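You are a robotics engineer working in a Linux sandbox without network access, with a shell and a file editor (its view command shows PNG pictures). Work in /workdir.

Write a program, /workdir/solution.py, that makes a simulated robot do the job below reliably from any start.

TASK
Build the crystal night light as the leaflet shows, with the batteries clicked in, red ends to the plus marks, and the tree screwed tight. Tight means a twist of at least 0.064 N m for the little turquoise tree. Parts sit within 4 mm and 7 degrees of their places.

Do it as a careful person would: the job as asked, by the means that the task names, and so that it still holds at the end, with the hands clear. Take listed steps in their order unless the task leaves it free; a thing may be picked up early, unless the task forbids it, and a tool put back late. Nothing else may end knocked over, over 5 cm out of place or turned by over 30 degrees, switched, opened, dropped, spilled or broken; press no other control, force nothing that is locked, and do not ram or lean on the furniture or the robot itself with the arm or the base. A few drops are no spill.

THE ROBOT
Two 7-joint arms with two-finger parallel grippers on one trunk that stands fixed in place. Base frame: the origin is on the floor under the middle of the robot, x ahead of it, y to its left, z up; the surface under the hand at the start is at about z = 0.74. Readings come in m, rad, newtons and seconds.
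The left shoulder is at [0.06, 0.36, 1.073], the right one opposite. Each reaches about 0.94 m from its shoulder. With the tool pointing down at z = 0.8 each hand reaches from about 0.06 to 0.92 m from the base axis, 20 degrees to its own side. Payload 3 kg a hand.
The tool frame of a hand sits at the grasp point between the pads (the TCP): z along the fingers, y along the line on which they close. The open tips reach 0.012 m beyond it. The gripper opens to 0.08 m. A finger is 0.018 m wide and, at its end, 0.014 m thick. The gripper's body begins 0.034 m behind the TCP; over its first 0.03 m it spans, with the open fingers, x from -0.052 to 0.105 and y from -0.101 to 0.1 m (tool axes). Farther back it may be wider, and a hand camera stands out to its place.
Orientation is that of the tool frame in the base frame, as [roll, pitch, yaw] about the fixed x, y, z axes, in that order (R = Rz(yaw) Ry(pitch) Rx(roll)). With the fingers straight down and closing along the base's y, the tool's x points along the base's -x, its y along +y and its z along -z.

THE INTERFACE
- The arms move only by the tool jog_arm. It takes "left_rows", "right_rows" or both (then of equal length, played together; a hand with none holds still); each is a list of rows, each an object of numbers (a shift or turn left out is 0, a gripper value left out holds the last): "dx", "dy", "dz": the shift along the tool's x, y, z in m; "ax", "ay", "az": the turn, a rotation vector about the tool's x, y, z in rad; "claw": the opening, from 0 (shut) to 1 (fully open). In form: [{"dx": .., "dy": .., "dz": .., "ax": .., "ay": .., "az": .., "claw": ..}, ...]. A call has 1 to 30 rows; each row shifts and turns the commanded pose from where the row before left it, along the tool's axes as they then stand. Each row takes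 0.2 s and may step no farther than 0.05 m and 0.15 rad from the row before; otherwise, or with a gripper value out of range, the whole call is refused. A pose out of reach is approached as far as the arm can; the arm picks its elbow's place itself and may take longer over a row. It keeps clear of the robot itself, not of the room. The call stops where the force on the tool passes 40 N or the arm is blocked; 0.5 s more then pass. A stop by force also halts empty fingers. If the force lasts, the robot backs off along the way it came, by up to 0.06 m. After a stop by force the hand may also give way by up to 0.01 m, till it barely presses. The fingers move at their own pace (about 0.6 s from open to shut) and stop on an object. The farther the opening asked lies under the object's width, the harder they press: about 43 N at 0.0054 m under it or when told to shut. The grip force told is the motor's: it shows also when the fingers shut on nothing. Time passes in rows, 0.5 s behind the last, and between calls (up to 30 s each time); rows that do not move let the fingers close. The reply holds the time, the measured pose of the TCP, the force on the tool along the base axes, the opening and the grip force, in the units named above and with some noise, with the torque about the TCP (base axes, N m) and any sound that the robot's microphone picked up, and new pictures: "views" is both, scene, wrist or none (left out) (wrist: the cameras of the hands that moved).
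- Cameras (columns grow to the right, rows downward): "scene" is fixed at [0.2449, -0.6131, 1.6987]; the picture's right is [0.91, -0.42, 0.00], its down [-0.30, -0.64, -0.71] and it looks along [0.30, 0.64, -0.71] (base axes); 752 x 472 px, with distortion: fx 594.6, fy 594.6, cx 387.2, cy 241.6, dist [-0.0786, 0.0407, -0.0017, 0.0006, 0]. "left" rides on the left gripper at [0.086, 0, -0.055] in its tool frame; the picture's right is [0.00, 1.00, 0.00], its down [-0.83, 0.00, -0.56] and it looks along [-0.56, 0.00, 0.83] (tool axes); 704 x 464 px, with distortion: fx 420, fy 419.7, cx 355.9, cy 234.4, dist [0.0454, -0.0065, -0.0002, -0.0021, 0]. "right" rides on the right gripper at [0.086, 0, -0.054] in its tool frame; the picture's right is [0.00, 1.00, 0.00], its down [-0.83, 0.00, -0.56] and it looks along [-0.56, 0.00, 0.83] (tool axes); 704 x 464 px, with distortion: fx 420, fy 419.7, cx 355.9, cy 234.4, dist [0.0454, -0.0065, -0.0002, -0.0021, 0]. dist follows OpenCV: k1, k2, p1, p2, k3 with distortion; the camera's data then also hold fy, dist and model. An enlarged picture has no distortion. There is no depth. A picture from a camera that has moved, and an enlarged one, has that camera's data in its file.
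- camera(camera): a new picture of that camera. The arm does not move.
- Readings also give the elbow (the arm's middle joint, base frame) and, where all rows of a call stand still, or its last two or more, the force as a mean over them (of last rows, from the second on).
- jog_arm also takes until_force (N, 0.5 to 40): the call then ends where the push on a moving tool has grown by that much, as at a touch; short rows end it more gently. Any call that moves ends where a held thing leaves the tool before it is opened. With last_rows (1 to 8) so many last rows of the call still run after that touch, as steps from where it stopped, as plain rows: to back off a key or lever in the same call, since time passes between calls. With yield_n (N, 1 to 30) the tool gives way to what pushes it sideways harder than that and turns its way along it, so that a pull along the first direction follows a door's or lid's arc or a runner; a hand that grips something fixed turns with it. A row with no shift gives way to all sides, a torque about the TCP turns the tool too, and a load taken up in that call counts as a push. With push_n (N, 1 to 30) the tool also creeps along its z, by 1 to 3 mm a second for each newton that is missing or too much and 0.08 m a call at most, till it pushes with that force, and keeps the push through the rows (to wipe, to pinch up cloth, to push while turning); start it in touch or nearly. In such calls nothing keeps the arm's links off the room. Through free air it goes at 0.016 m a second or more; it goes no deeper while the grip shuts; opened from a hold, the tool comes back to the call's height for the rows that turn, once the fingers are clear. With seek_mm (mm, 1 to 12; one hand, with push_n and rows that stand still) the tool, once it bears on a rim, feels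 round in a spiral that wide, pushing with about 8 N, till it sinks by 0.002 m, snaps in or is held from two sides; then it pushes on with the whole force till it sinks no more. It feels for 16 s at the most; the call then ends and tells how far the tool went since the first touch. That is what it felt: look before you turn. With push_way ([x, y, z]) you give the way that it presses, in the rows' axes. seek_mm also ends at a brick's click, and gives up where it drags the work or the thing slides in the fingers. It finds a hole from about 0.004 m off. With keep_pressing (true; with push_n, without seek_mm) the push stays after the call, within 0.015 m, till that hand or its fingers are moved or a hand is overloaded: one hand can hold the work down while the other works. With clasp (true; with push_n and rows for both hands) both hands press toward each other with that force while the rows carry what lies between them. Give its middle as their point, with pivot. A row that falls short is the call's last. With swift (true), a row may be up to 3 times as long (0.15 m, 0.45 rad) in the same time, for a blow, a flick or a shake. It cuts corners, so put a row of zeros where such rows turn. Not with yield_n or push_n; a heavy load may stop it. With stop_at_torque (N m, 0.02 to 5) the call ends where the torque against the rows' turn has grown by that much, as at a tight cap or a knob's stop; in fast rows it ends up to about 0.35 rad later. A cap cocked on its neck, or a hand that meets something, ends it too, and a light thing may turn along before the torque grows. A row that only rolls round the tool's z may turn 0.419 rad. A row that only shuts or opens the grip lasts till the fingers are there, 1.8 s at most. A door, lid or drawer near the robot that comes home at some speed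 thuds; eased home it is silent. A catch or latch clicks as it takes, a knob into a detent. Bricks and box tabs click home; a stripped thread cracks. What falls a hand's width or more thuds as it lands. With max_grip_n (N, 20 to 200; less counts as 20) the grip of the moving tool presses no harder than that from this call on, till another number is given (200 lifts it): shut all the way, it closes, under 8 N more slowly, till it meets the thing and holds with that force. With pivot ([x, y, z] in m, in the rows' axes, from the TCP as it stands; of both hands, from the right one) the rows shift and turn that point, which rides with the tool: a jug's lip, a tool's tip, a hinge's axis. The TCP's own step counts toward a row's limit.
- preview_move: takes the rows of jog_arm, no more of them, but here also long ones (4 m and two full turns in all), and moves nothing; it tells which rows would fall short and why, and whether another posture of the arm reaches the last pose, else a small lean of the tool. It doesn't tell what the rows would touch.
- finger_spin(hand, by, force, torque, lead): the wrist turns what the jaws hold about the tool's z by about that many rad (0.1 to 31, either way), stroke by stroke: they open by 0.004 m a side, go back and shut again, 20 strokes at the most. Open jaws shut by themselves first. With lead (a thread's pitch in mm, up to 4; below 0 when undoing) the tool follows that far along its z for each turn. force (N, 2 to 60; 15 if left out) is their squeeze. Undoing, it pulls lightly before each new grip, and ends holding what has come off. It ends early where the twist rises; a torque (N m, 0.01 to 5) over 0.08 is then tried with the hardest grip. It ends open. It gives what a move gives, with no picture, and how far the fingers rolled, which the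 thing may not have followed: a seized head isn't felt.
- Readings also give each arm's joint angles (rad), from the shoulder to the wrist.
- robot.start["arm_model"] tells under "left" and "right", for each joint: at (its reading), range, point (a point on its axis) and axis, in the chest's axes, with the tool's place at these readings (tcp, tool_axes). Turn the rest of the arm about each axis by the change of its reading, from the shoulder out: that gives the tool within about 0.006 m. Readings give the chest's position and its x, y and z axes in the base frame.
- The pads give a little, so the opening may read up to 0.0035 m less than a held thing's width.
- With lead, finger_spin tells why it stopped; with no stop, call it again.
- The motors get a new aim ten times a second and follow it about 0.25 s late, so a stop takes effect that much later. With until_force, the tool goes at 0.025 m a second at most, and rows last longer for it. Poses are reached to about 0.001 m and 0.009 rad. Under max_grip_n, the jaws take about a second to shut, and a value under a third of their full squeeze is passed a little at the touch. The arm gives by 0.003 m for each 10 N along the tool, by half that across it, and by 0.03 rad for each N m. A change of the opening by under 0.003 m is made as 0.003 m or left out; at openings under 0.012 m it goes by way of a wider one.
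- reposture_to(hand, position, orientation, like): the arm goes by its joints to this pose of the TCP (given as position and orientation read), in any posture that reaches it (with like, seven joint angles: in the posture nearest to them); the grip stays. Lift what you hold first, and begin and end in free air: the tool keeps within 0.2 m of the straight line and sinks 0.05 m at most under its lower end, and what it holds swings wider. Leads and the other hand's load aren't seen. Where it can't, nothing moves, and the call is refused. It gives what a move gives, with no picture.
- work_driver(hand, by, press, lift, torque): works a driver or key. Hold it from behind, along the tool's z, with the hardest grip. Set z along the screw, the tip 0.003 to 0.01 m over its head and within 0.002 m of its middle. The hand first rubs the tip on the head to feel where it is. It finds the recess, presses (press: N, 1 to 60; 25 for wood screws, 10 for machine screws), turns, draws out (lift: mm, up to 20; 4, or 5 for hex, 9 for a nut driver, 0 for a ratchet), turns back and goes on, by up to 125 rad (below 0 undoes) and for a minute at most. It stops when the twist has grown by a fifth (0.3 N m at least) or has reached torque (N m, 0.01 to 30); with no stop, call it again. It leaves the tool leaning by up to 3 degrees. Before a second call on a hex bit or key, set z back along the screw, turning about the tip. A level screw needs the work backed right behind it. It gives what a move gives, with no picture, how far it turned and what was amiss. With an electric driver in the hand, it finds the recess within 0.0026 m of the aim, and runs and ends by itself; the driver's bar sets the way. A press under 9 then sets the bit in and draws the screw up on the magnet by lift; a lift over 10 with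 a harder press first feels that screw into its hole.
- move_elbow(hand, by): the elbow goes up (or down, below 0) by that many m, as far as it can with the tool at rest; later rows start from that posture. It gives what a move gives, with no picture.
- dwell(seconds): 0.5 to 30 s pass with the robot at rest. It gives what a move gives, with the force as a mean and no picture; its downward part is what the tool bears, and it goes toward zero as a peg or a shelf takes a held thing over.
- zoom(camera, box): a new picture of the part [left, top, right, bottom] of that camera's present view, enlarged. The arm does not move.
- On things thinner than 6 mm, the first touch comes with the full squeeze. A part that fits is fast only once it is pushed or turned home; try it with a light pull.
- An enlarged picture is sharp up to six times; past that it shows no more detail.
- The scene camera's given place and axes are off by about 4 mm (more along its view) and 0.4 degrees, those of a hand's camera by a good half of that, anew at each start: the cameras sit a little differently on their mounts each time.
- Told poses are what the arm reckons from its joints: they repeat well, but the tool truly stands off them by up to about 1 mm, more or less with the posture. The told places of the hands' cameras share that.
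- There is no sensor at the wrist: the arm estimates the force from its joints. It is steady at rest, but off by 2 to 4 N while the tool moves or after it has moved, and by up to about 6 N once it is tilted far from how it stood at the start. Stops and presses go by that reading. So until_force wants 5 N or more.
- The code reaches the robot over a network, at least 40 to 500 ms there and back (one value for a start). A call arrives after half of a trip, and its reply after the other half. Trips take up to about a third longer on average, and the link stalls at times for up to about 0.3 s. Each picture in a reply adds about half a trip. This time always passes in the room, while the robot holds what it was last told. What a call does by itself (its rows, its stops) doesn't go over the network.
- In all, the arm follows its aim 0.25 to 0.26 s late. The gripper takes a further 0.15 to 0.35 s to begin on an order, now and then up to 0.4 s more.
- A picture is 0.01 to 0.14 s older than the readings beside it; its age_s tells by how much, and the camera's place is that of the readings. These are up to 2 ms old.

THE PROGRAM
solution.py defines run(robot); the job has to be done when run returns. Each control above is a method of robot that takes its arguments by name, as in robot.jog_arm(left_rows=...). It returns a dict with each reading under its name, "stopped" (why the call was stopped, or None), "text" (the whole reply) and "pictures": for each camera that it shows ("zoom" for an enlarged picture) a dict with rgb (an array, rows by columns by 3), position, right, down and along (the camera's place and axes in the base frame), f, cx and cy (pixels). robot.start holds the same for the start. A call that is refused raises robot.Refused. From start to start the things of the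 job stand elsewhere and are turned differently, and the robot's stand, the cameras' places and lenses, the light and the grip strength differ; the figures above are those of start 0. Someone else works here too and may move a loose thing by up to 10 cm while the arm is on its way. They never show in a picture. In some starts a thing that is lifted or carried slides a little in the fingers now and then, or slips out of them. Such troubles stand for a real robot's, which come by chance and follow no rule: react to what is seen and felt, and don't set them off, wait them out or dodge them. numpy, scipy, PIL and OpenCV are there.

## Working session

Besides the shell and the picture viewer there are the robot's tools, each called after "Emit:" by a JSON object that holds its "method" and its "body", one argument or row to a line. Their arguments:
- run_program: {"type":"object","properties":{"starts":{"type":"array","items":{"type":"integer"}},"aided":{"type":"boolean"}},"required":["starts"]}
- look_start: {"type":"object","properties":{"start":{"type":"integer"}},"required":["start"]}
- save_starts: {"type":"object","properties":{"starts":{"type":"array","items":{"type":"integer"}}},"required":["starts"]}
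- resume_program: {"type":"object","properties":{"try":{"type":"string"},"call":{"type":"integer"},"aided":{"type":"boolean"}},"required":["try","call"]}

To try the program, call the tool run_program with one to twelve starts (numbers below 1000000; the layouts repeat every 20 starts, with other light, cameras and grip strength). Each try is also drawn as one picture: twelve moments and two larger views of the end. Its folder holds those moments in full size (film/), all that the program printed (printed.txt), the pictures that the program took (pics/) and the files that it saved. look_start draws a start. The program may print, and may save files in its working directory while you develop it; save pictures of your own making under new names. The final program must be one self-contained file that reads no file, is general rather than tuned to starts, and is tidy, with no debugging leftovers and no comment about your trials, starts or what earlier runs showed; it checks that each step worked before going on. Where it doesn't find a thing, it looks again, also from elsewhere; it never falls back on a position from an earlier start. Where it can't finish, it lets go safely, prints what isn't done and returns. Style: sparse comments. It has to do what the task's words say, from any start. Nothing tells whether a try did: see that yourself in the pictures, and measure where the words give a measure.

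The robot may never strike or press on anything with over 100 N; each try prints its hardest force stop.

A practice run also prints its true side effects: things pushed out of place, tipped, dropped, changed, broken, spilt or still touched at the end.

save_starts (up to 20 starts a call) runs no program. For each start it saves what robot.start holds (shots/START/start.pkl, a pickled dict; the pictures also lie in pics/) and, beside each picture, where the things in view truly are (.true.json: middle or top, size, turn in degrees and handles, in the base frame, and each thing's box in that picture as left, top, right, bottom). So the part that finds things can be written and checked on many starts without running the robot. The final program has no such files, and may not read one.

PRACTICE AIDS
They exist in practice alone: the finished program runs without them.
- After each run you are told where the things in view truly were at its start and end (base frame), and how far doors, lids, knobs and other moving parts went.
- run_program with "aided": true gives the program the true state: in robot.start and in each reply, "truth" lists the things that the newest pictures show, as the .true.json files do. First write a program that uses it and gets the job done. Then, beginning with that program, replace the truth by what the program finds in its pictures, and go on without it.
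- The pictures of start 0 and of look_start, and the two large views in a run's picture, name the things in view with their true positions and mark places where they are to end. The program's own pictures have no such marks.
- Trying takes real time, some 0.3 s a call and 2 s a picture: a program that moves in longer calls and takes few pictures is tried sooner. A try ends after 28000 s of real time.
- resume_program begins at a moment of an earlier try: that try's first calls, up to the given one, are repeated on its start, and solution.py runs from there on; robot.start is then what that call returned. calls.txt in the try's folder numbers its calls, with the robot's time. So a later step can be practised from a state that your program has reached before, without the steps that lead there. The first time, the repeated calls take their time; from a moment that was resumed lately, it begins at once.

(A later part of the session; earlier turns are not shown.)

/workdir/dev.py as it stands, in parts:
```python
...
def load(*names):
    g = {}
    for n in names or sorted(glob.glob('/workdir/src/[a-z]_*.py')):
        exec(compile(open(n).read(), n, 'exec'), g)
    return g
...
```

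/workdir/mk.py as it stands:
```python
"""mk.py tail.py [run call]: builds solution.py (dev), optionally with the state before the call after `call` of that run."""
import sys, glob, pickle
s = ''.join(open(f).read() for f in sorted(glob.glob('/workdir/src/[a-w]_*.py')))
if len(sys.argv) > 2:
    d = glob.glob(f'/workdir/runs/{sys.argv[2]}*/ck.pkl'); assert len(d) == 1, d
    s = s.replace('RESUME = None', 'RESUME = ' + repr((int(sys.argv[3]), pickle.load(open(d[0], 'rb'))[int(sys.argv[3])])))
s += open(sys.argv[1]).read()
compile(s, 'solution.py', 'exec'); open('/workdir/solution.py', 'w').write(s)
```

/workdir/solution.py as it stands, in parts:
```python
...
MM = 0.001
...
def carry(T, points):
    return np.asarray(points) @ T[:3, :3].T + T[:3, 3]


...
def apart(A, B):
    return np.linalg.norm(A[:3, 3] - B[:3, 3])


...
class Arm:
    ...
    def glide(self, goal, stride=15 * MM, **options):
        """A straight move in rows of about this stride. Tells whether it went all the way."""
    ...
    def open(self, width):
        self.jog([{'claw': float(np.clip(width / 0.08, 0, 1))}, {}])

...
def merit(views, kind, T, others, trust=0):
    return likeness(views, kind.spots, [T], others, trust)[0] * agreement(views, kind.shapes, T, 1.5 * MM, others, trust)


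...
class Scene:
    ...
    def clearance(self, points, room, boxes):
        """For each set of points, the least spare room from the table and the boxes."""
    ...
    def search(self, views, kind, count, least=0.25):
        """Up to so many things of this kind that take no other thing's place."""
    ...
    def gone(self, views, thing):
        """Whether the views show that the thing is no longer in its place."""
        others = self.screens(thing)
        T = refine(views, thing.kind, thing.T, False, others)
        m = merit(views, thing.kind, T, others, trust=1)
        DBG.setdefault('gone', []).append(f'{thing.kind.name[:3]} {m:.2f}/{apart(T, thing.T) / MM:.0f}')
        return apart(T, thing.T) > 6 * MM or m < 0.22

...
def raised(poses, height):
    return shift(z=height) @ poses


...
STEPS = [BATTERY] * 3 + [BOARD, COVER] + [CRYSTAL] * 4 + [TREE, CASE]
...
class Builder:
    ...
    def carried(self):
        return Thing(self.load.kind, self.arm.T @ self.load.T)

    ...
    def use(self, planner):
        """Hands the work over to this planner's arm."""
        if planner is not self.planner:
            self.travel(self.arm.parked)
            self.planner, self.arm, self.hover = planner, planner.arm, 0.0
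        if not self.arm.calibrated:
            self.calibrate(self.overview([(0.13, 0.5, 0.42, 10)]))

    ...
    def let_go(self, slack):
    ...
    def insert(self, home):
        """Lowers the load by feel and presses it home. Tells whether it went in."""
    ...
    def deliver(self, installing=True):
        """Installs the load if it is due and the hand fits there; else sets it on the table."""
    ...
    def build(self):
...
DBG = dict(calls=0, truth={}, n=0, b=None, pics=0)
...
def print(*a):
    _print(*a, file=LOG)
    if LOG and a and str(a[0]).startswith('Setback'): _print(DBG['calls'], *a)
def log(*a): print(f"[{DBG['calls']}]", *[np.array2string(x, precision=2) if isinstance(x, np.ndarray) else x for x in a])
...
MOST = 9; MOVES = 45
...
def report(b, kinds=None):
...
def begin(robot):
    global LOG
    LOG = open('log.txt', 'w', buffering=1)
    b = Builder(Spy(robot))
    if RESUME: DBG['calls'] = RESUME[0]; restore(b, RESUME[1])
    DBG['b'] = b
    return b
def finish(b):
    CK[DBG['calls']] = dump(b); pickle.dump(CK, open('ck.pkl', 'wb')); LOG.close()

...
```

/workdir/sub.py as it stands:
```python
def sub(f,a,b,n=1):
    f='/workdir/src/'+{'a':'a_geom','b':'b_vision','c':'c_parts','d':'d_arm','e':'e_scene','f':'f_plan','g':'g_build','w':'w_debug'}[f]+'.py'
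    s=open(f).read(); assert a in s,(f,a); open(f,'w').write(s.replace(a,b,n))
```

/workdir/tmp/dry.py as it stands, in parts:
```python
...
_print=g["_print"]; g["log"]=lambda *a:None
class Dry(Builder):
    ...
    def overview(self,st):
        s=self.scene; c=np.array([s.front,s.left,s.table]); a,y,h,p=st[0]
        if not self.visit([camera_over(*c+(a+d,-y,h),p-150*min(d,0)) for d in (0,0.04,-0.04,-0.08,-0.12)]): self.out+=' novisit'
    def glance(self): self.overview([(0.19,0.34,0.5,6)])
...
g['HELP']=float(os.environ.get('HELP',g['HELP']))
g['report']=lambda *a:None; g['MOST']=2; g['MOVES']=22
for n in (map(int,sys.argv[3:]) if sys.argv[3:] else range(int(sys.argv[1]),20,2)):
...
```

View /workdir/tmp/m.png

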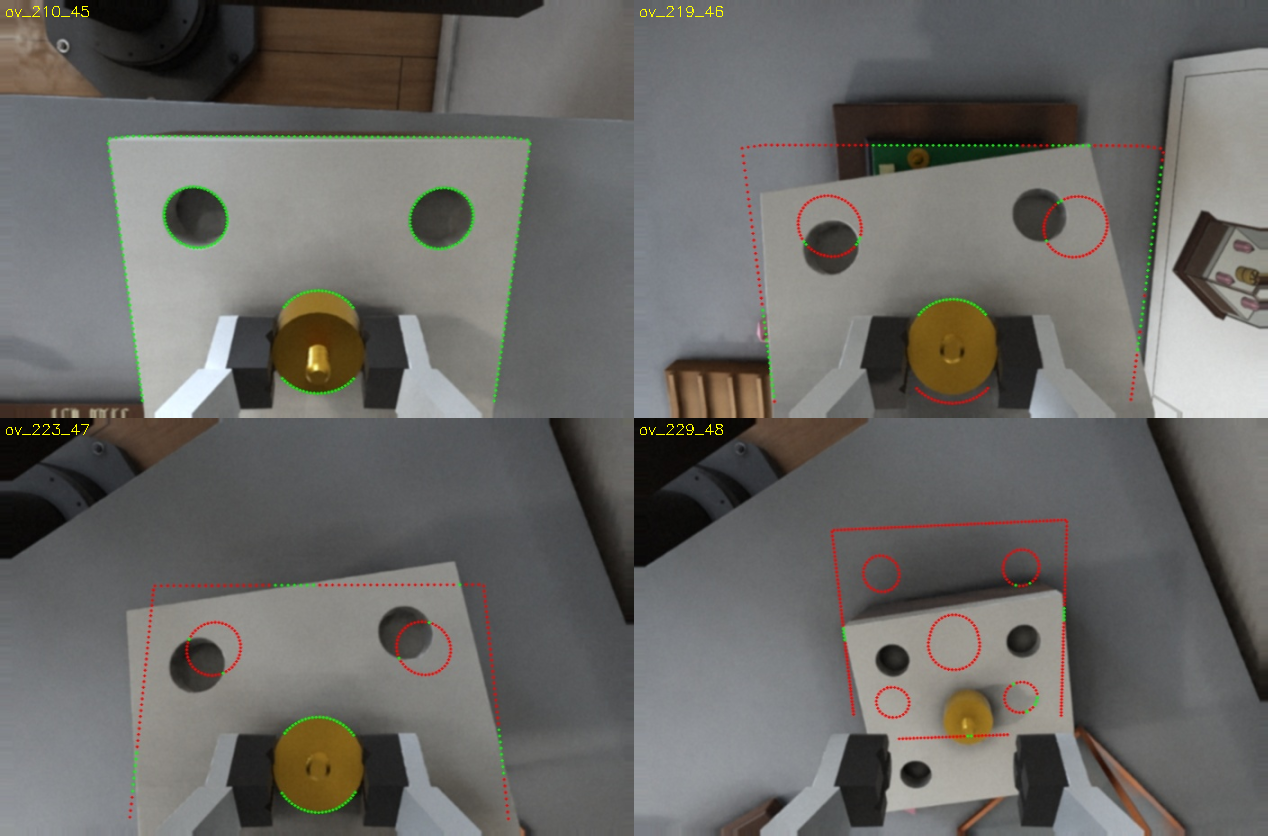

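```bash
cd /workdir && cat > tmp/ed41.py <<'E'
import sys; sys.path.insert(0,'/workdir')
from sub import sub
sub('f', "return self.scene.clearance(points, 0, boxes)", "return self.scene.clearance(points, 0, boxes + [self.chain.column])")
sub('e', """        m = merit(views, thing.kind, T, others, trust=1)
        DBG.setdefault('gone', []).append(f'{thing.kind.name[:3]} {m:.2f}/{apart(T, thing.T) / MM:.0f}')
        return apart(T, thing.T) > 6 * MM or m < 0.22
""", """        DBG.setdefault('gone', []).append(f'{thing.kind.name[:3]} {merit(views, thing.kind, T, others, trust=1):.2f}/{apart(T, thing.T) / MM:.0f}')
        return apart(T, thing.T) > 6 * MM or merit(views, thing.kind, T, others, trust=1) < 0.22
""")
sub('g', "any([thing.merit and scene.gone(views, thing) for thing in things])", "any(thing.merit and scene.gone(views, thing) for thing in things)")
sub('g', "HELP = 3.5\n", "HELP = 3.5\nMOST_MOVES, MOST_SETBACKS = 60, 14\n")
sub('w', "MOST = 9; MOVES = 45\n", "")
sub('g', "range(MOVES)", "range(MOST_MOVES)")
sub('g', """                if setbacks > MOST:
                    return
""", """                if setbacks > MOST_SETBACKS:
                    return

    def empty_hand(self):
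        if self.load:
            self.deliver(installing=False)

    def lower_load(self):
        \"\"\"The last way to let go: straight down, by feel.\"\"\"
        if self.load:
            gap = carry(self.carried().T, self.load.kind.skin)[:, 2].min() - self.scene.table
            self.arm.glide(raised(self.arm.T, -gap - 3 * MM), 3 * MM, until_force=6)
            self.let_go(12 * MM)

    def withdraw(self):
        self.use(self.main)
        self.glance()

    def wind_up(self):
        \"\"\"Sets down what is still in the fingers, takes the hands away and says what is left to do.\"\"\"
        for step in (self.back_off, self.empty_hand, self.lower_load, self.back_off, self.withdraw):
            try:
                step()
            except (Trouble, self.robot.Refused) as error:
                print('Setback:', error)
        left = ', '.join(kind.name for kind in self.to_do())
        print(f'Not done; still to be fitted: {left}.' if left else 'The night light is built.')
""")
sub('g', """    def due(self):
        done = [thing.kind.name for thing in self.scene.fitted + [self.scene.carrier]]
        return next((kind for k, kind in enumerate(STEPS) if done.count(kind.name) <= STEPS[:k].count(kind)), None)
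""", """    def to_do(self):
        done = [thing.kind.name for thing in self.scene.fitted + [self.scene.carrier] if thing]
        return [kind for k, kind in enumerate(STEPS) if done.count(kind.name) <= STEPS[:k].count(kind)]

    def due(self):
        return next(iter(self.to_do()), None)
""")
sub('g', """        self.use(self.main)
        self.glance()

    def wind_up""", """        if self.main.arm.calibrated:
            self.use(self.main)
            self.overview([OUTLOOK])

    def wind_up""")
sub('g', "self.overview([(0.19, 0.34, 0.5, 6)])", "self.overview([OUTLOOK])")
sub('g', "STROKE = 1.6\n", "OUTLOOK = (0.19, 0.34, 0.5, 6)\nSTROKE = 1.6\n")
E
python tmp/ed41.py; sed -i "s/g\['MOST'\]/g['MOST_SETBACKS']/; s/g\['MOVES'\]/g['MOST_MOVES']/" tmp/dry.py
cat > tmp/x_all.py <<'E'

def run(robot):
    b = begin(robot)
    try:
        b.build()
        b.wind_up()
        log('END due', b.due() and b.due().name); report(b, [k.name for k in STEPS] + ['base'])
    except Exception:
        print(traceback.format_exc()); _print(traceback.format_exc()[-500:])
    finish(b)
E
cat > mkfinal.py <<'E'
"""mkfinal.py [out]: the clean program."""
import sys, glob, re
s = ''.join(open(f).read() for f in sorted(glob.glob('/workdir/src/[a-v]_*.py')))
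s = ''.join(l for l in s.splitlines(True) if not re.match(r'\s*(log\(|report\(|DBG|if .*: log\()', l))
s += '''

def run(robot):
    builder = Builder(robot)
    try:
        builder.build()
    finally:
        builder.wind_up()
'''
assert not re.search(r'\blog\(|DBG|report\(|change\(', s)
compile(s, 'solution.py', 'exec'); open(sys.argv[1] if sys.argv[1:] else '/workdir/solution.py', 'w').write(s)
E
python mkfinal.py tmp/final.py && wc tmp/final.py && python -m pyflakes tmp/final.py; awk 'length>125' tmp/final.py | wc -l; python mk.py tmp/x_all.py
```

```text
 1776 10727 86349 tmp/final.py
2
python3.13: No module named pyflakes
```

Emit:
{"method": "run_program", "body": {
  "starts": [40,41,42,43,44,45]
}}

```text
start 40: the program ran to its end; ended at 1188 s after 584 calls; force stops 0; side effects: none; picture: runs/029_start40/film.png
truly, at the start (base frame, m): weighted lamp base middle [0.592, 0.222, 0.764], turned 4.0 degrees; green lamp board middle [0.465, 0.427, 0.746], turned -149.0 degrees; lamp cover middle [0.618, 0.423, 0.775], turned -103.0 degrees; rose quartz crystal middle [0.413, 0.329, 0.759], turned 55.0 degrees; rose quartz crystal middle [0.393, 0.228, 0.759], turned -120.0 degrees; rose quartz crystal middle [0.734, 0.161, 0.759], turned -49.0 degrees; rose quartz crystal middle [0.572, -0.062, 0.759], turned 94.0 degrees; clear case middle [0.794, 0.471, 0.822], turned -51.0 degrees; blue battery middle [0.456, 0.141, 0.747], turned -29.0 degrees; blue battery middle [0.709, 0.01, 0.747], turned -71.0 degrees; blue battery middle [0.589, -0.025, 0.747], turned 12.0 degrees; little turquoise tree middle [0.464, 0.268, 0.761], turned -2.0 degrees; crystal block middle [0.606, 0.05, 0.748], turned -90.0 degrees; green sign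 middle [0.681, -0.215, 0.779], turned -90.0 degrees; stand shelf middle [0.612, -0.215, 0.758], turned -90.0 degrees; battery rest middle [0.476, 0.075, 0.748], turned -90.0 degrees
truly, at the end (base frame, m): weighted lamp base middle [0.643, 0.18, 0.764], turned 4.0 degrees; lamp cover middle [0.643, 0.18, 0.793], turned -85.0 degrees; rose quartz crystal middle [0.683, 0.147, 0.819], turned -42.0 degrees; rose quartz crystal middle [0.674, 0.215, 0.818], turned -86.0 degrees; rose quartz crystal middle [0.607, 0.21, 0.818], turned -85.0 degrees; rose quartz crystal middle [0.614, 0.144, 0.818], turned 94.0 degrees; clear case middle [0.642, 0.18, 0.84], turned -85.0 degrees; little turquoise tree middle [0.643, 0.18, 0.855], turned -31.0 degrees; stepped side middle [0.583, -0.601, 0.85], turned -90.0 degrees; stepped side middle [0.583, -0.649, 0.85], turned -90.0 degrees; walnut stand base middle [0.583, -0.45, 0.749], turned -90.0 degrees; orange carnelian tree middle [0.471, -0.715, 0.772], turned -90.0 degrees; slotted block middle [0.584, -0.625, 0.75], turned -90.0 degrees; purple amethyst tree middle [0.551, -0.715, 0.772], turned -90.0 degrees; leaflet middle [0.866, 0.157, 0.873], turned -91.0 degrees; crystal block middle [0.606, 0.05, 0.748], turned -90.0 degrees
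28 Setback: the views of the base disagree
428 Setback: the tree did not screw down
462 Setback: the tree is not where it was

start 41: the program ran to its end; ended at 831 s after 432 calls; force stops 0; side effects: none; picture: runs/029_start41/film.png
truly, at the start (base frame, m): weighted lamp base middle [0.426, 0.199, 0.764], turned -91.0 degrees; green lamp board middle [0.308, 0.374, 0.746], turned -98.0 degrees; lamp cover middle [0.462, 0.439, 0.775], turned 13.0 degrees; rose quartz crystal middle [0.526, 0.123, 0.759], turned -154.0 degrees; rose quartz crystal middle [0.371, 0.002, 0.759], turned 45.0 degrees; rose quartz crystal middle [0.283, 0.14, 0.759], turned -109.0 degrees; rose quartz crystal middle [0.312, 0.198, 0.759], turned -174.0 degrees; clear case middle [0.619, 0.413, 0.822], turned -169.0 degrees; blue battery middle [0.375, -0.092, 0.747], turned -28.0 degrees; blue battery middle [0.5, -0.057, 0.747], turned 12.0 degrees; blue battery middle [0.243, 0.077, 0.747], turned 117.0 degrees; little turquoise tree middle [0.291, -0.029, 0.761], turned 119.0 degrees; leaflet middle [0.736, 0.113, 0.873], turned -94.0 degrees; crystal block middle [0.456, 0.05, 0.748], turned -90.0 degrees; leaflet middle [0.72, -0.38, 0.873], turned -90.0 degrees; shelf rest middle [0.411, -0.215, 0.754], turned -90.0 degrees
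truly, at the end (base frame, m): weighted lamp base middle [0.426, 0.199, 0.764], turned -91.0 degrees; lamp cover middle [0.426, 0.199, 0.793], turned -1.0 degrees; rose quartz crystal middle [0.46, 0.232, 0.818], turned -121.0 degrees; rose quartz crystal middle [0.458, 0.166, 0.818], turned 61.0 degrees; rose quartz crystal middle [0.393, 0.167, 0.818], turned -60.0 degrees; rose quartz crystal middle [0.393, 0.233, 0.818], turned -179.0 degrees; clear case middle [0.425, 0.198, 0.84], turned 180.0 degrees; little turquoise tree middle [0.426, 0.199, 0.855], turned 29.0 degrees; stepped side middle [0.433, -0.601, 0.85], turned -90.0 degrees; stepped side middle [0.433, -0.649, 0.85], turned -90.0 degrees; walnut stand base middle [0.433, -0.45, 0.749], turned -90.0 degrees; slotted block middle [0.434, -0.625, 0.75], turned -90.0 degrees; purple amethyst tree middle [0.401, -0.715, 0.772], turned -90.0 degrees; leaflet middle [0.72, -0.38, 0.873], turned -90.0 degrees; leaflet middle [0.736, 0.113, 0.873], turned -94.0 degrees; crystal block middle [0.456, 0.05, 0.748], turned -90.0 degrees

start 42: the program ran to its end; ended at 1023 s after 470 calls; force stops 0; side effects: none; picture: runs/029_start42/film.png
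truly, at the start (base frame, m): weighted lamp base middle [0.458, 0.256, 0.764], turned -87.0 degrees; green lamp board middle [0.337, 0.516, 0.746], turned -153.0 degrees; lamp cover middle [0.284, 0.378, 0.775], turned -178.0 degrees; rose quartz crystal middle [0.351, 0.188, 0.759], turned -12.0 degrees; rose quartz crystal middle [0.455, 0.38, 0.759], turned 56.0 degrees; rose quartz crystal middle [0.466, -0.014, 0.759], turned -149.0 degrees; rose quartz crystal middle [0.395, 0.41, 0.759], turned -178.0 degrees; clear case middle [0.518, 0.485, 0.822], turned 105.0 degrees; blue battery middle [0.246, 0.255, 0.747], turned -21.0 degrees; blue battery middle [0.267, 0.187, 0.747], turned 61.0 degrees; blue battery middle [0.456, 0.028, 0.747], turned 23.0 degrees; little turquoise tree middle [0.347, 0.02, 0.761], turned 95.0 degrees; leaflet middle [0.687, 0.149, 0.873], turned -85.0 degrees; green sign middle [0.531, -0.165, 0.779], turned -90.0 degrees; crystal block middle [0.456, 0.1, 0.748], turned -90.0 degrees; stand shelf middle [0.462, -0.165, 0.758], turned -90.0 degrees
truly, at the end (base frame, m): weighted lamp base middle [0.457, 0.256, 0.764], turned -86.0 degrees; lamp cover middle [0.457, 0.256, 0.793], turned 94.0 degrees; rose quartz crystal middle [0.421, 0.285, 0.818], turned 34.0 degrees; rose quartz crystal middle [0.492, 0.225, 0.818], turned -86.0 degrees; rose quartz crystal middle [0.487, 0.291, 0.818], turned -86.0 degrees; rose quartz crystal middle [0.426, 0.22, 0.818], turned 155.0 degrees; clear case middle [0.456, 0.256, 0.84], turned 94.0 degrees; little turquoise tree middle [0.457, 0.256, 0.855], turned 3.0 degrees; stepped side middle [0.433, -0.551, 0.85], turned -90.0 degrees; stepped side middle [0.433, -0.599, 0.85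], turned -90.0 degrees; slotted block middle [0.434, -0.575, 0.75], turned -90.0 degrees; purple amethyst tree middle [0.401, -0.665, 0.772], turned -90.0 degrees; walnut stand base middle [0.433, -0.4, 0.749], turned -90.0 degrees; leaflet middle [0.687, 0.149, 0.873], turned -85.0 degrees; leaflet middle [0.72, -0.33, 0.873], turned -90.0 degrees; crystal block middle [0.456, 0.1, 0.748], turned -90.0 degrees

start 43: the program ran to its end; ended at 823 s after 420 calls; force stops 0; side effects: none; picture: runs/029_start43/film.png
truly, at the start (base frame, m): weighted lamp base middle [0.378, 0.168, 0.764], turned 171.0 degrees; green lamp board middle [0.52, 0.217, 0.746], turned 89.0 degrees; lamp cover middle [0.481, 0.36, 0.775], turned 112.0 degrees; rose quartz crystal middle [0.429, -0.104, 0.759], turned -56.0 degrees; rose quartz crystal middle [0.468, -0.136, 0.759], turned 15.0 degrees; rose quartz crystal middle [0.564, 0.123, 0.759], turned -79.0 degrees; rose quartz crystal middle [0.592, -0.013, 0.759], turned -112.0 degrees; clear case middle [0.65, 0.417, 0.822], turned 41.0 degrees; blue battery middle [0.602, 0.062, 0.747], turned 62.0 degrees; blue battery middle [0.59, 0.225, 0.747], turned -18.0 degrees; blue battery middle [0.495, 0.106, 0.747], turned -80.0 degrees; little turquoise tree middle [0.314, -0.068, 0.761], turned 147.0 degrees; green sign middle [0.581, -0.265, 0.779], turned -90.0 degrees; stand shelf middle [0.512, -0.265, 0.758], turned -90.0 degrees; stand shelf middle [0.434, -0.265, 0.758], turned -90.0 degrees; shelf rest middle [0.461, -0.265, 0.754], turned -90.0 degrees
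truly, at the end (base frame, m): weighted lamp base middle [0.378, 0.168, 0.764], turned 171.0 degrees; lamp cover middle [0.378, 0.169, 0.793], turned 81.0 degrees; rose quartz crystal middle [0.416, 0.196, 0.818], turned -9.0 degrees; rose quartz crystal middle [0.352, 0.206, 0.818], turned 52.0 degrees; rose quartz crystal middle [0.406, 0.131, 0.818], turned -69.0 degrees; rose quartz crystal middle [0.341, 0.141, 0.818], turned -129.0 degrees; clear case middle [0.379, 0.169, 0.84], turned -9.0 degrees; little turquoise tree middle [0.378, 0.169, 0.855], turned 35.0 degrees; stepped side middle [0.483, -0.651, 0.85], turned -90.0 degrees; stepped side middle [0.483, -0.699, 0.85], turned -90.0 degrees; walnut stand base middle [0.483, -0.5, 0.749], turned -90.0 degrees; slotted block middle [0.484, -0.675, 0.75], turned -90.0 degrees; purple amethyst tree middle [0.451, -0.765, 0.772], turned -90.0 degrees; stand shelf middle [0.434, -0.265, 0.758], turned -90.0 degrees; orange carnelian tree middle [0.371, -0.765, 0.772], turned -90.0 degrees; green sign middle [0.581, -0.265, 0.779], turned -90.0 degrees
35 Setback: the battery is not where it was

start 44: the program ran to its end; ended at 866 s after 410 calls; force stops 0; side effects: none; picture: runs/029_start44/film.png
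truly, at the start (base frame, m): weighted lamp base middle [0.439, 0.157, 0.764], turned -103.0 degrees; green lamp board middle [0.415, 0.459, 0.746], turned 80.0 degrees; lamp cover middle [0.606, 0.41, 0.775], turned -125.0 degrees; rose quartz crystal middle [0.383, 0.266, 0.759], turned 158.0 degrees; rose quartz crystal middle [0.607, -0.031, 0.759], turned 101.0 degrees; rose quartz crystal middle [0.481, 0.262, 0.759], turned -150.0 degrees; rose quartz crystal middle [0.572, -0.103, 0.759], turned 137.0 degrees; clear case middle [0.788, 0.385, 0.822], turned 40.0 degrees; blue battery middle [0.384, 0.337, 0.747], turned -121.0 degrees; blue battery middle [0.587, 0.103, 0.747], turned 65.0 degrees; blue battery middle [0.573, 0.16, 0.747], turned 175.0 degrees; little turquoise tree middle [0.462, -0.087, 0.761], turned 12.0 degrees; crystal block middle [0.506, 0.0, 0.748], turned -90.0 degrees; battery rest middle [0.376, 0.025, 0.748], turned -90.0 degrees; green sign middle [0.581, -0.265, 0.779], turned -90.0 degrees; stand shelf middle [0.512, -0.265, 0.758], turned -90.0 degrees
truly, at the end (base frame, m): weighted lamp base middle [0.438, 0.157, 0.764], turned -103.0 degrees; lamp cover middle [0.437, 0.157, 0.793], turned 167.0 degrees; rose quartz crystal middle [0.413, 0.196, 0.818], turned 107.0 degrees; rose quartz crystal middle [0.398, 0.132, 0.818], turned 107.0 degrees; rose quartz crystal middle [0.477, 0.182, 0.818], turned -133.0 degrees; rose quartz crystal middle [0.462, 0.117, 0.818], turned 167.0 degrees; clear case middle [0.437, 0.156, 0.84], turned -13.0 degrees; little turquoise tree middle [0.437, 0.157, 0.855], turned 69.0 degrees; stepped side middle [0.483, -0.651, 0.85], turned -90.0 degrees; stepped side middle [0.483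, -0.699, 0.85], turned -90.0 degrees; walnut stand base middle [0.483, -0.5, 0.749], turned -90.0 degrees; slotted block middle [0.484, -0.675, 0.75], turned -90.0 degrees; leaflet middle [0.747, 0.063, 0.873], turned -93.0 degrees; purple amethyst tree middle [0.451, -0.765, 0.772], turned -90.0 degrees; stand shelf middle [0.434, -0.265, 0.758], turned -90.0 degrees; green sign middle [0.581, -0.265, 0.779], turned -90.0 degrees

start 45: the program ran to its end; ended at 965 s after 493 calls; force stops 0; side effects: none; picture: runs/029_start45/film.png
truly, at the start (base frame, m): weighted lamp base middle [0.36, 0.142, 0.764], turned -166.0 degrees; green lamp board middle [0.359, 0.361, 0.746], turned 141.0 degrees; lamp cover middle [0.496, 0.327, 0.775], turned -98.0 degrees; rose quartz crystal middle [0.638, 0.062, 0.759], turned -174.0 degrees; rose quartz crystal middle [0.381, -0.083, 0.759], turned 103.0 degrees; rose quartz crystal middle [0.5, 0.08, 0.759], turned 141.0 degrees; rose quartz crystal middle [0.535, 0.205, 0.759], turned -1.0 degrees; clear case middle [0.698, 0.441, 0.822], turned -95.0 degrees; blue battery middle [0.495, 0.209, 0.747], turned 102.0 degrees; blue battery middle [0.298, -0.04, 0.747], turned -57.0 degrees; blue battery middle [0.57, 0.081, 0.747], turned -79.0 degrees; little turquoise tree middle [0.457, -0.103, 0.761], turned -156.0 degrees; crystal block middle [0.506, 0.0, 0.748], turned -90.0 degrees; battery rest middle [0.376, 0.025, 0.748], turned -90.0 degrees; green sign middle [0.581, -0.265, 0.779], turned -90.0 degrees; stand shelf middle [0.512, -0.265, 0.758], turned -90.0 degrees
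truly, at the end (base frame, m): weighted lamp base middle [0.36, 0.142, 0.764], turned -166.0 degrees; lamp cover middle [0.361, 0.142, 0.793], turned -165.0 degrees; rose quartz crystal middle [0.385, 0.182, 0.818], turned 136.0 degrees; rose quartz crystal middle [0.338, 0.102, 0.818], turned 134.0 degrees; rose quartz crystal middle [0.4, 0.118, 0.818], turned 135.0 degrees; rose quartz crystal middle [0.32, 0.165, 0.818], turned 17.0 degrees; clear case middle [0.36, 0.142, 0.84], turned -165.0 degrees; little turquoise tree middle [0.361, 0.142, 0.855], turned 69.0 degrees; stepped side middle [0.483, -0.651, 0.85], turned -90.0 degrees; stepped side middle [0.483, -0.699, 0.85], turned -90.0 degrees; walnut stand base middle [0.483, -0.5, 0.749], turned -90.0 degrees; slotted block middle [0.484, -0.675, 0.75], turned -90.0 degrees; purple amethyst tree middle [0.451, -0.765, 0.772], turned -90.0 degrees; stand shelf middle [0.434, -0.265, 0.758], turned -90.0 degrees; green sign middle [0.581, -0.265, 0.779], turned -90.0 degrees; stand shelf middle [0.512, -0.265, 0.758], turned -90.0 degrees
258 Setback: the hand was stopped: stopped in row 2 (left hand): the held thing left the tool; the commanded pose is now the measured one
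311 Setback: the crystal is not where it was
```

```bash
cd /workdir; python sm.py 029 | cut -c1-200 | grep -vE "^[0-9]+ (crystal|battery|board|cover) c[0-9.]+ l[0-9]+ w[0-9]+ (h[-0-9.]+ )*(<snap> )?(h[-0-9.]+ )*S0\.[789][0-9]/[01]\.[0-9]$"
```

```text
## 029_start40
[28] calibration [ 0.12 0.22 -0.83 2.05 0.57 1.69 -0.61 0.64 0. 0. 0. -4.33] [0.01 0.01 0.02 0.02]
Setback: the views of the base disagree
[55] calibration [-1.35 -1.34 -1.45 1.55 0.82 1.68 -2.33 -0.91 0. 0. 0. -3.82] [0.81 0.86 0.82 0.92]
148 board c1.8 l0 w17 insp0.58 h-0.5 h-0.6 S0.96/0.5
180 crystal c2.2 l0 w14
205 cover c1.0 l0 w24 load0.98/4.7/1 h0.0 h-0.1 S0.97/0.6
234 crystal c0.9 l0 w14 load0.85/0.9/3 h0.3 h0.2 S0.87/0.2
262 crystal c1.1 l0 w14
292 crystal c1.7 l0 w14
327 crystal c1.9 l0 w14
333 crystal c2.0 l0 w14 load0.85/0.8/3 h0.7 h0.7 S0.87/0.1
367 tree c4.5 l28 w50
394 tree c1.0 l0 w50 load0.76/2.8/26 E83/196@412 h-1.0 h-11.9 E85/166@417 rolled0.0[the jaws are shut, and hold nothing]
Setback: the tree did not screw down
441 tree c8.1 l15 w25 insp0.12
Setback: the tree is not where it was
474 tree c4.8 l28 w50
501 tree c0.8 l0 w50 h2.8 h2.6 rolled18.4T S0.79/1.0
555 case c1.2 l0 w23 car0.49 h0.1 h0.0 S0.87/0.3
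[584] END due None
## 029_start41
dq0.45@28
[29] calibration [ 0.9 -0.92 6.56 -2.5 -0.76 0.44 1.85 2.22 0. 0. 0. 3.56] [0.77 0.94 0.73 0.8 ]
31 battery c4.9 l20 w14 h5.6 <snap> h2.4 S0.9/0.6
60 battery c6.6 l0 w14 h4.8 <snap> h-0.1 S0.9/1.0
92 battery c6.9 l0 w14
207 crystal c0.9 l0 w14
211 crystal c0.9 l0 w14 load0.79/4.0/11 h1.4 h1.4 S0.87/0.5
265 crystal c2.1 l10 w14
326 tree c3.9 l40 w50
352 tree c0.9 l0 w50 h1.4 h1.3 rolled18.4T S0.8/0.8
404 case c1.0 l0 w23 h0.1 h-0.1 S0.88/0.3
[432] END due None
## 029_start42
[31] calibration [-0.3 -0.99 -2.84 -2.49 -0.24 -0.77 -0.15 -0.53 0. 0. 0. -0.56] [0.81 0.9 0.8 0.93]
33 battery c4.7 l10 w14 h5.5 <snap> h0.6 S0.9/0.5
[111] calibration [ 0.47 -0.66 0.66 -0.21 3. -0.53 0.02 -1.05 0. 0. 0. -0.19] [0.8 0.88 0.78 0.9 ]
111 battery_R c7.9 l0 w14 h4.6 <snap> h-0.6 S0.92/1.1
176 crystal c5.1 l20 w16
260 crystal c1.0 l0 w14
291 crystal c2.2 l10 w14 h9.4 seek h1.2 S0.81/3.4
320 crystal c3.4 l20 w14
362 tree c3.9 l32 w50 insp0.57
388 tree c0.9 l0 w50 h1.9 h2.0 rolled18.8T S0.72/0.2
441 case c0.9 l0 w23 car0.48 h-0.1 h-0.1 S0.88/0.8
[470] END due None
## 029_start43
[29] calibration [ 0.29 -1.93 0.48 -1.09 3.88 0.35 1.59 -2.01 0. 0. 0. -0.94] [0.78 0.96 0.88 0.93]
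31 battery c2.0 l0 w14 insp0.0
Setback: the battery is not where it was
223 crystal c1.3 l0 w14
253 crystal c1.8 l0 w14
285 crystal c2.4 l10 w14
315 tree c4.1 l32 w50
340 tree c1.2 l0 w50 h1.9 h1.9 rolled18.4T S0.75/0.6
392 case c1.3 l0 w23 h-0.3 h-0.3 S0.86/0.4
[420] END due None
## 029_start44
[28] calibration [ 0.93 -1.39 2.3 -1.55 -0.68 0.97 -0.19 0.33 0. 0. 0. 1.16] [0.77 0.9 0.82 0.91]
30 battery c2.0 l0 w14 h4.3 <snap> h-0.8 S0.9/0.5
58 battery c3.4 l0 w14 h4.2 <snap> h-0.5 S0.9/1.5
147 cover c1.1 l0 w24 car0.52 h0.2 h-0.2 S0.98/0.7
203 crystal c1.3 l0 w14
237 crystal c2.0 l0 w14
300 tree c4.1 l48 w50
326 tree c0.9 l0 w50 h1.0 h0.9 rolled18.8T S0.79/1.0
378 case c1.5 l0 w23 car0.42 car0.43 h0.0 h-0.1 S0.8/0.4
[410] END due None
## 029_start45
[30] calibration [ 0.61 -3.62 2.27 0.7 -1.29 0.12 2.57 0.76 0. 0. 0. -0.27] [0.75 0.91 0.83 0.86]
92 battery c6.9 l10 w14 h4.5 <snap> h-0.1 E86/85@119 S0.9/0.2
151 cover c1.3 l0 w24 car0.52 car0.47 h-0.1 h-0.1 S0.98/0.8
180 crystal c1.0 l0 w14
211 crystal c1.3 l0 w14
242 crystal c1.3 l0 w14
246 crystal c1.5 l0 w14
Setback: the hand was stopped: stopped in row 2 (left hand): the held thing left the tool; the commanded pose 
[271] glance True cov 0.97/1 blo 0.76/1 res 0.21/2
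306 crystal c11.1 l24 w16 insp0.0
Setback: the crystal is not where it was
323 crystal c5.4 l0 w37
348 crystal c10.8 l24 w16 load0.86/3.2/9 h7.1 seek h7.0 h7.5 seek h-0.8 S0.8/0.8
387 tree c4.1 l40 w50
414 tree c1.2 l0 w50 h1.5 h1.5 rolled18.4T S0.74/1.9
466 case c1.8 l0 w23 car0.51 h-0.0 h-0.2 S0.9/0.6
[493] END due None
```

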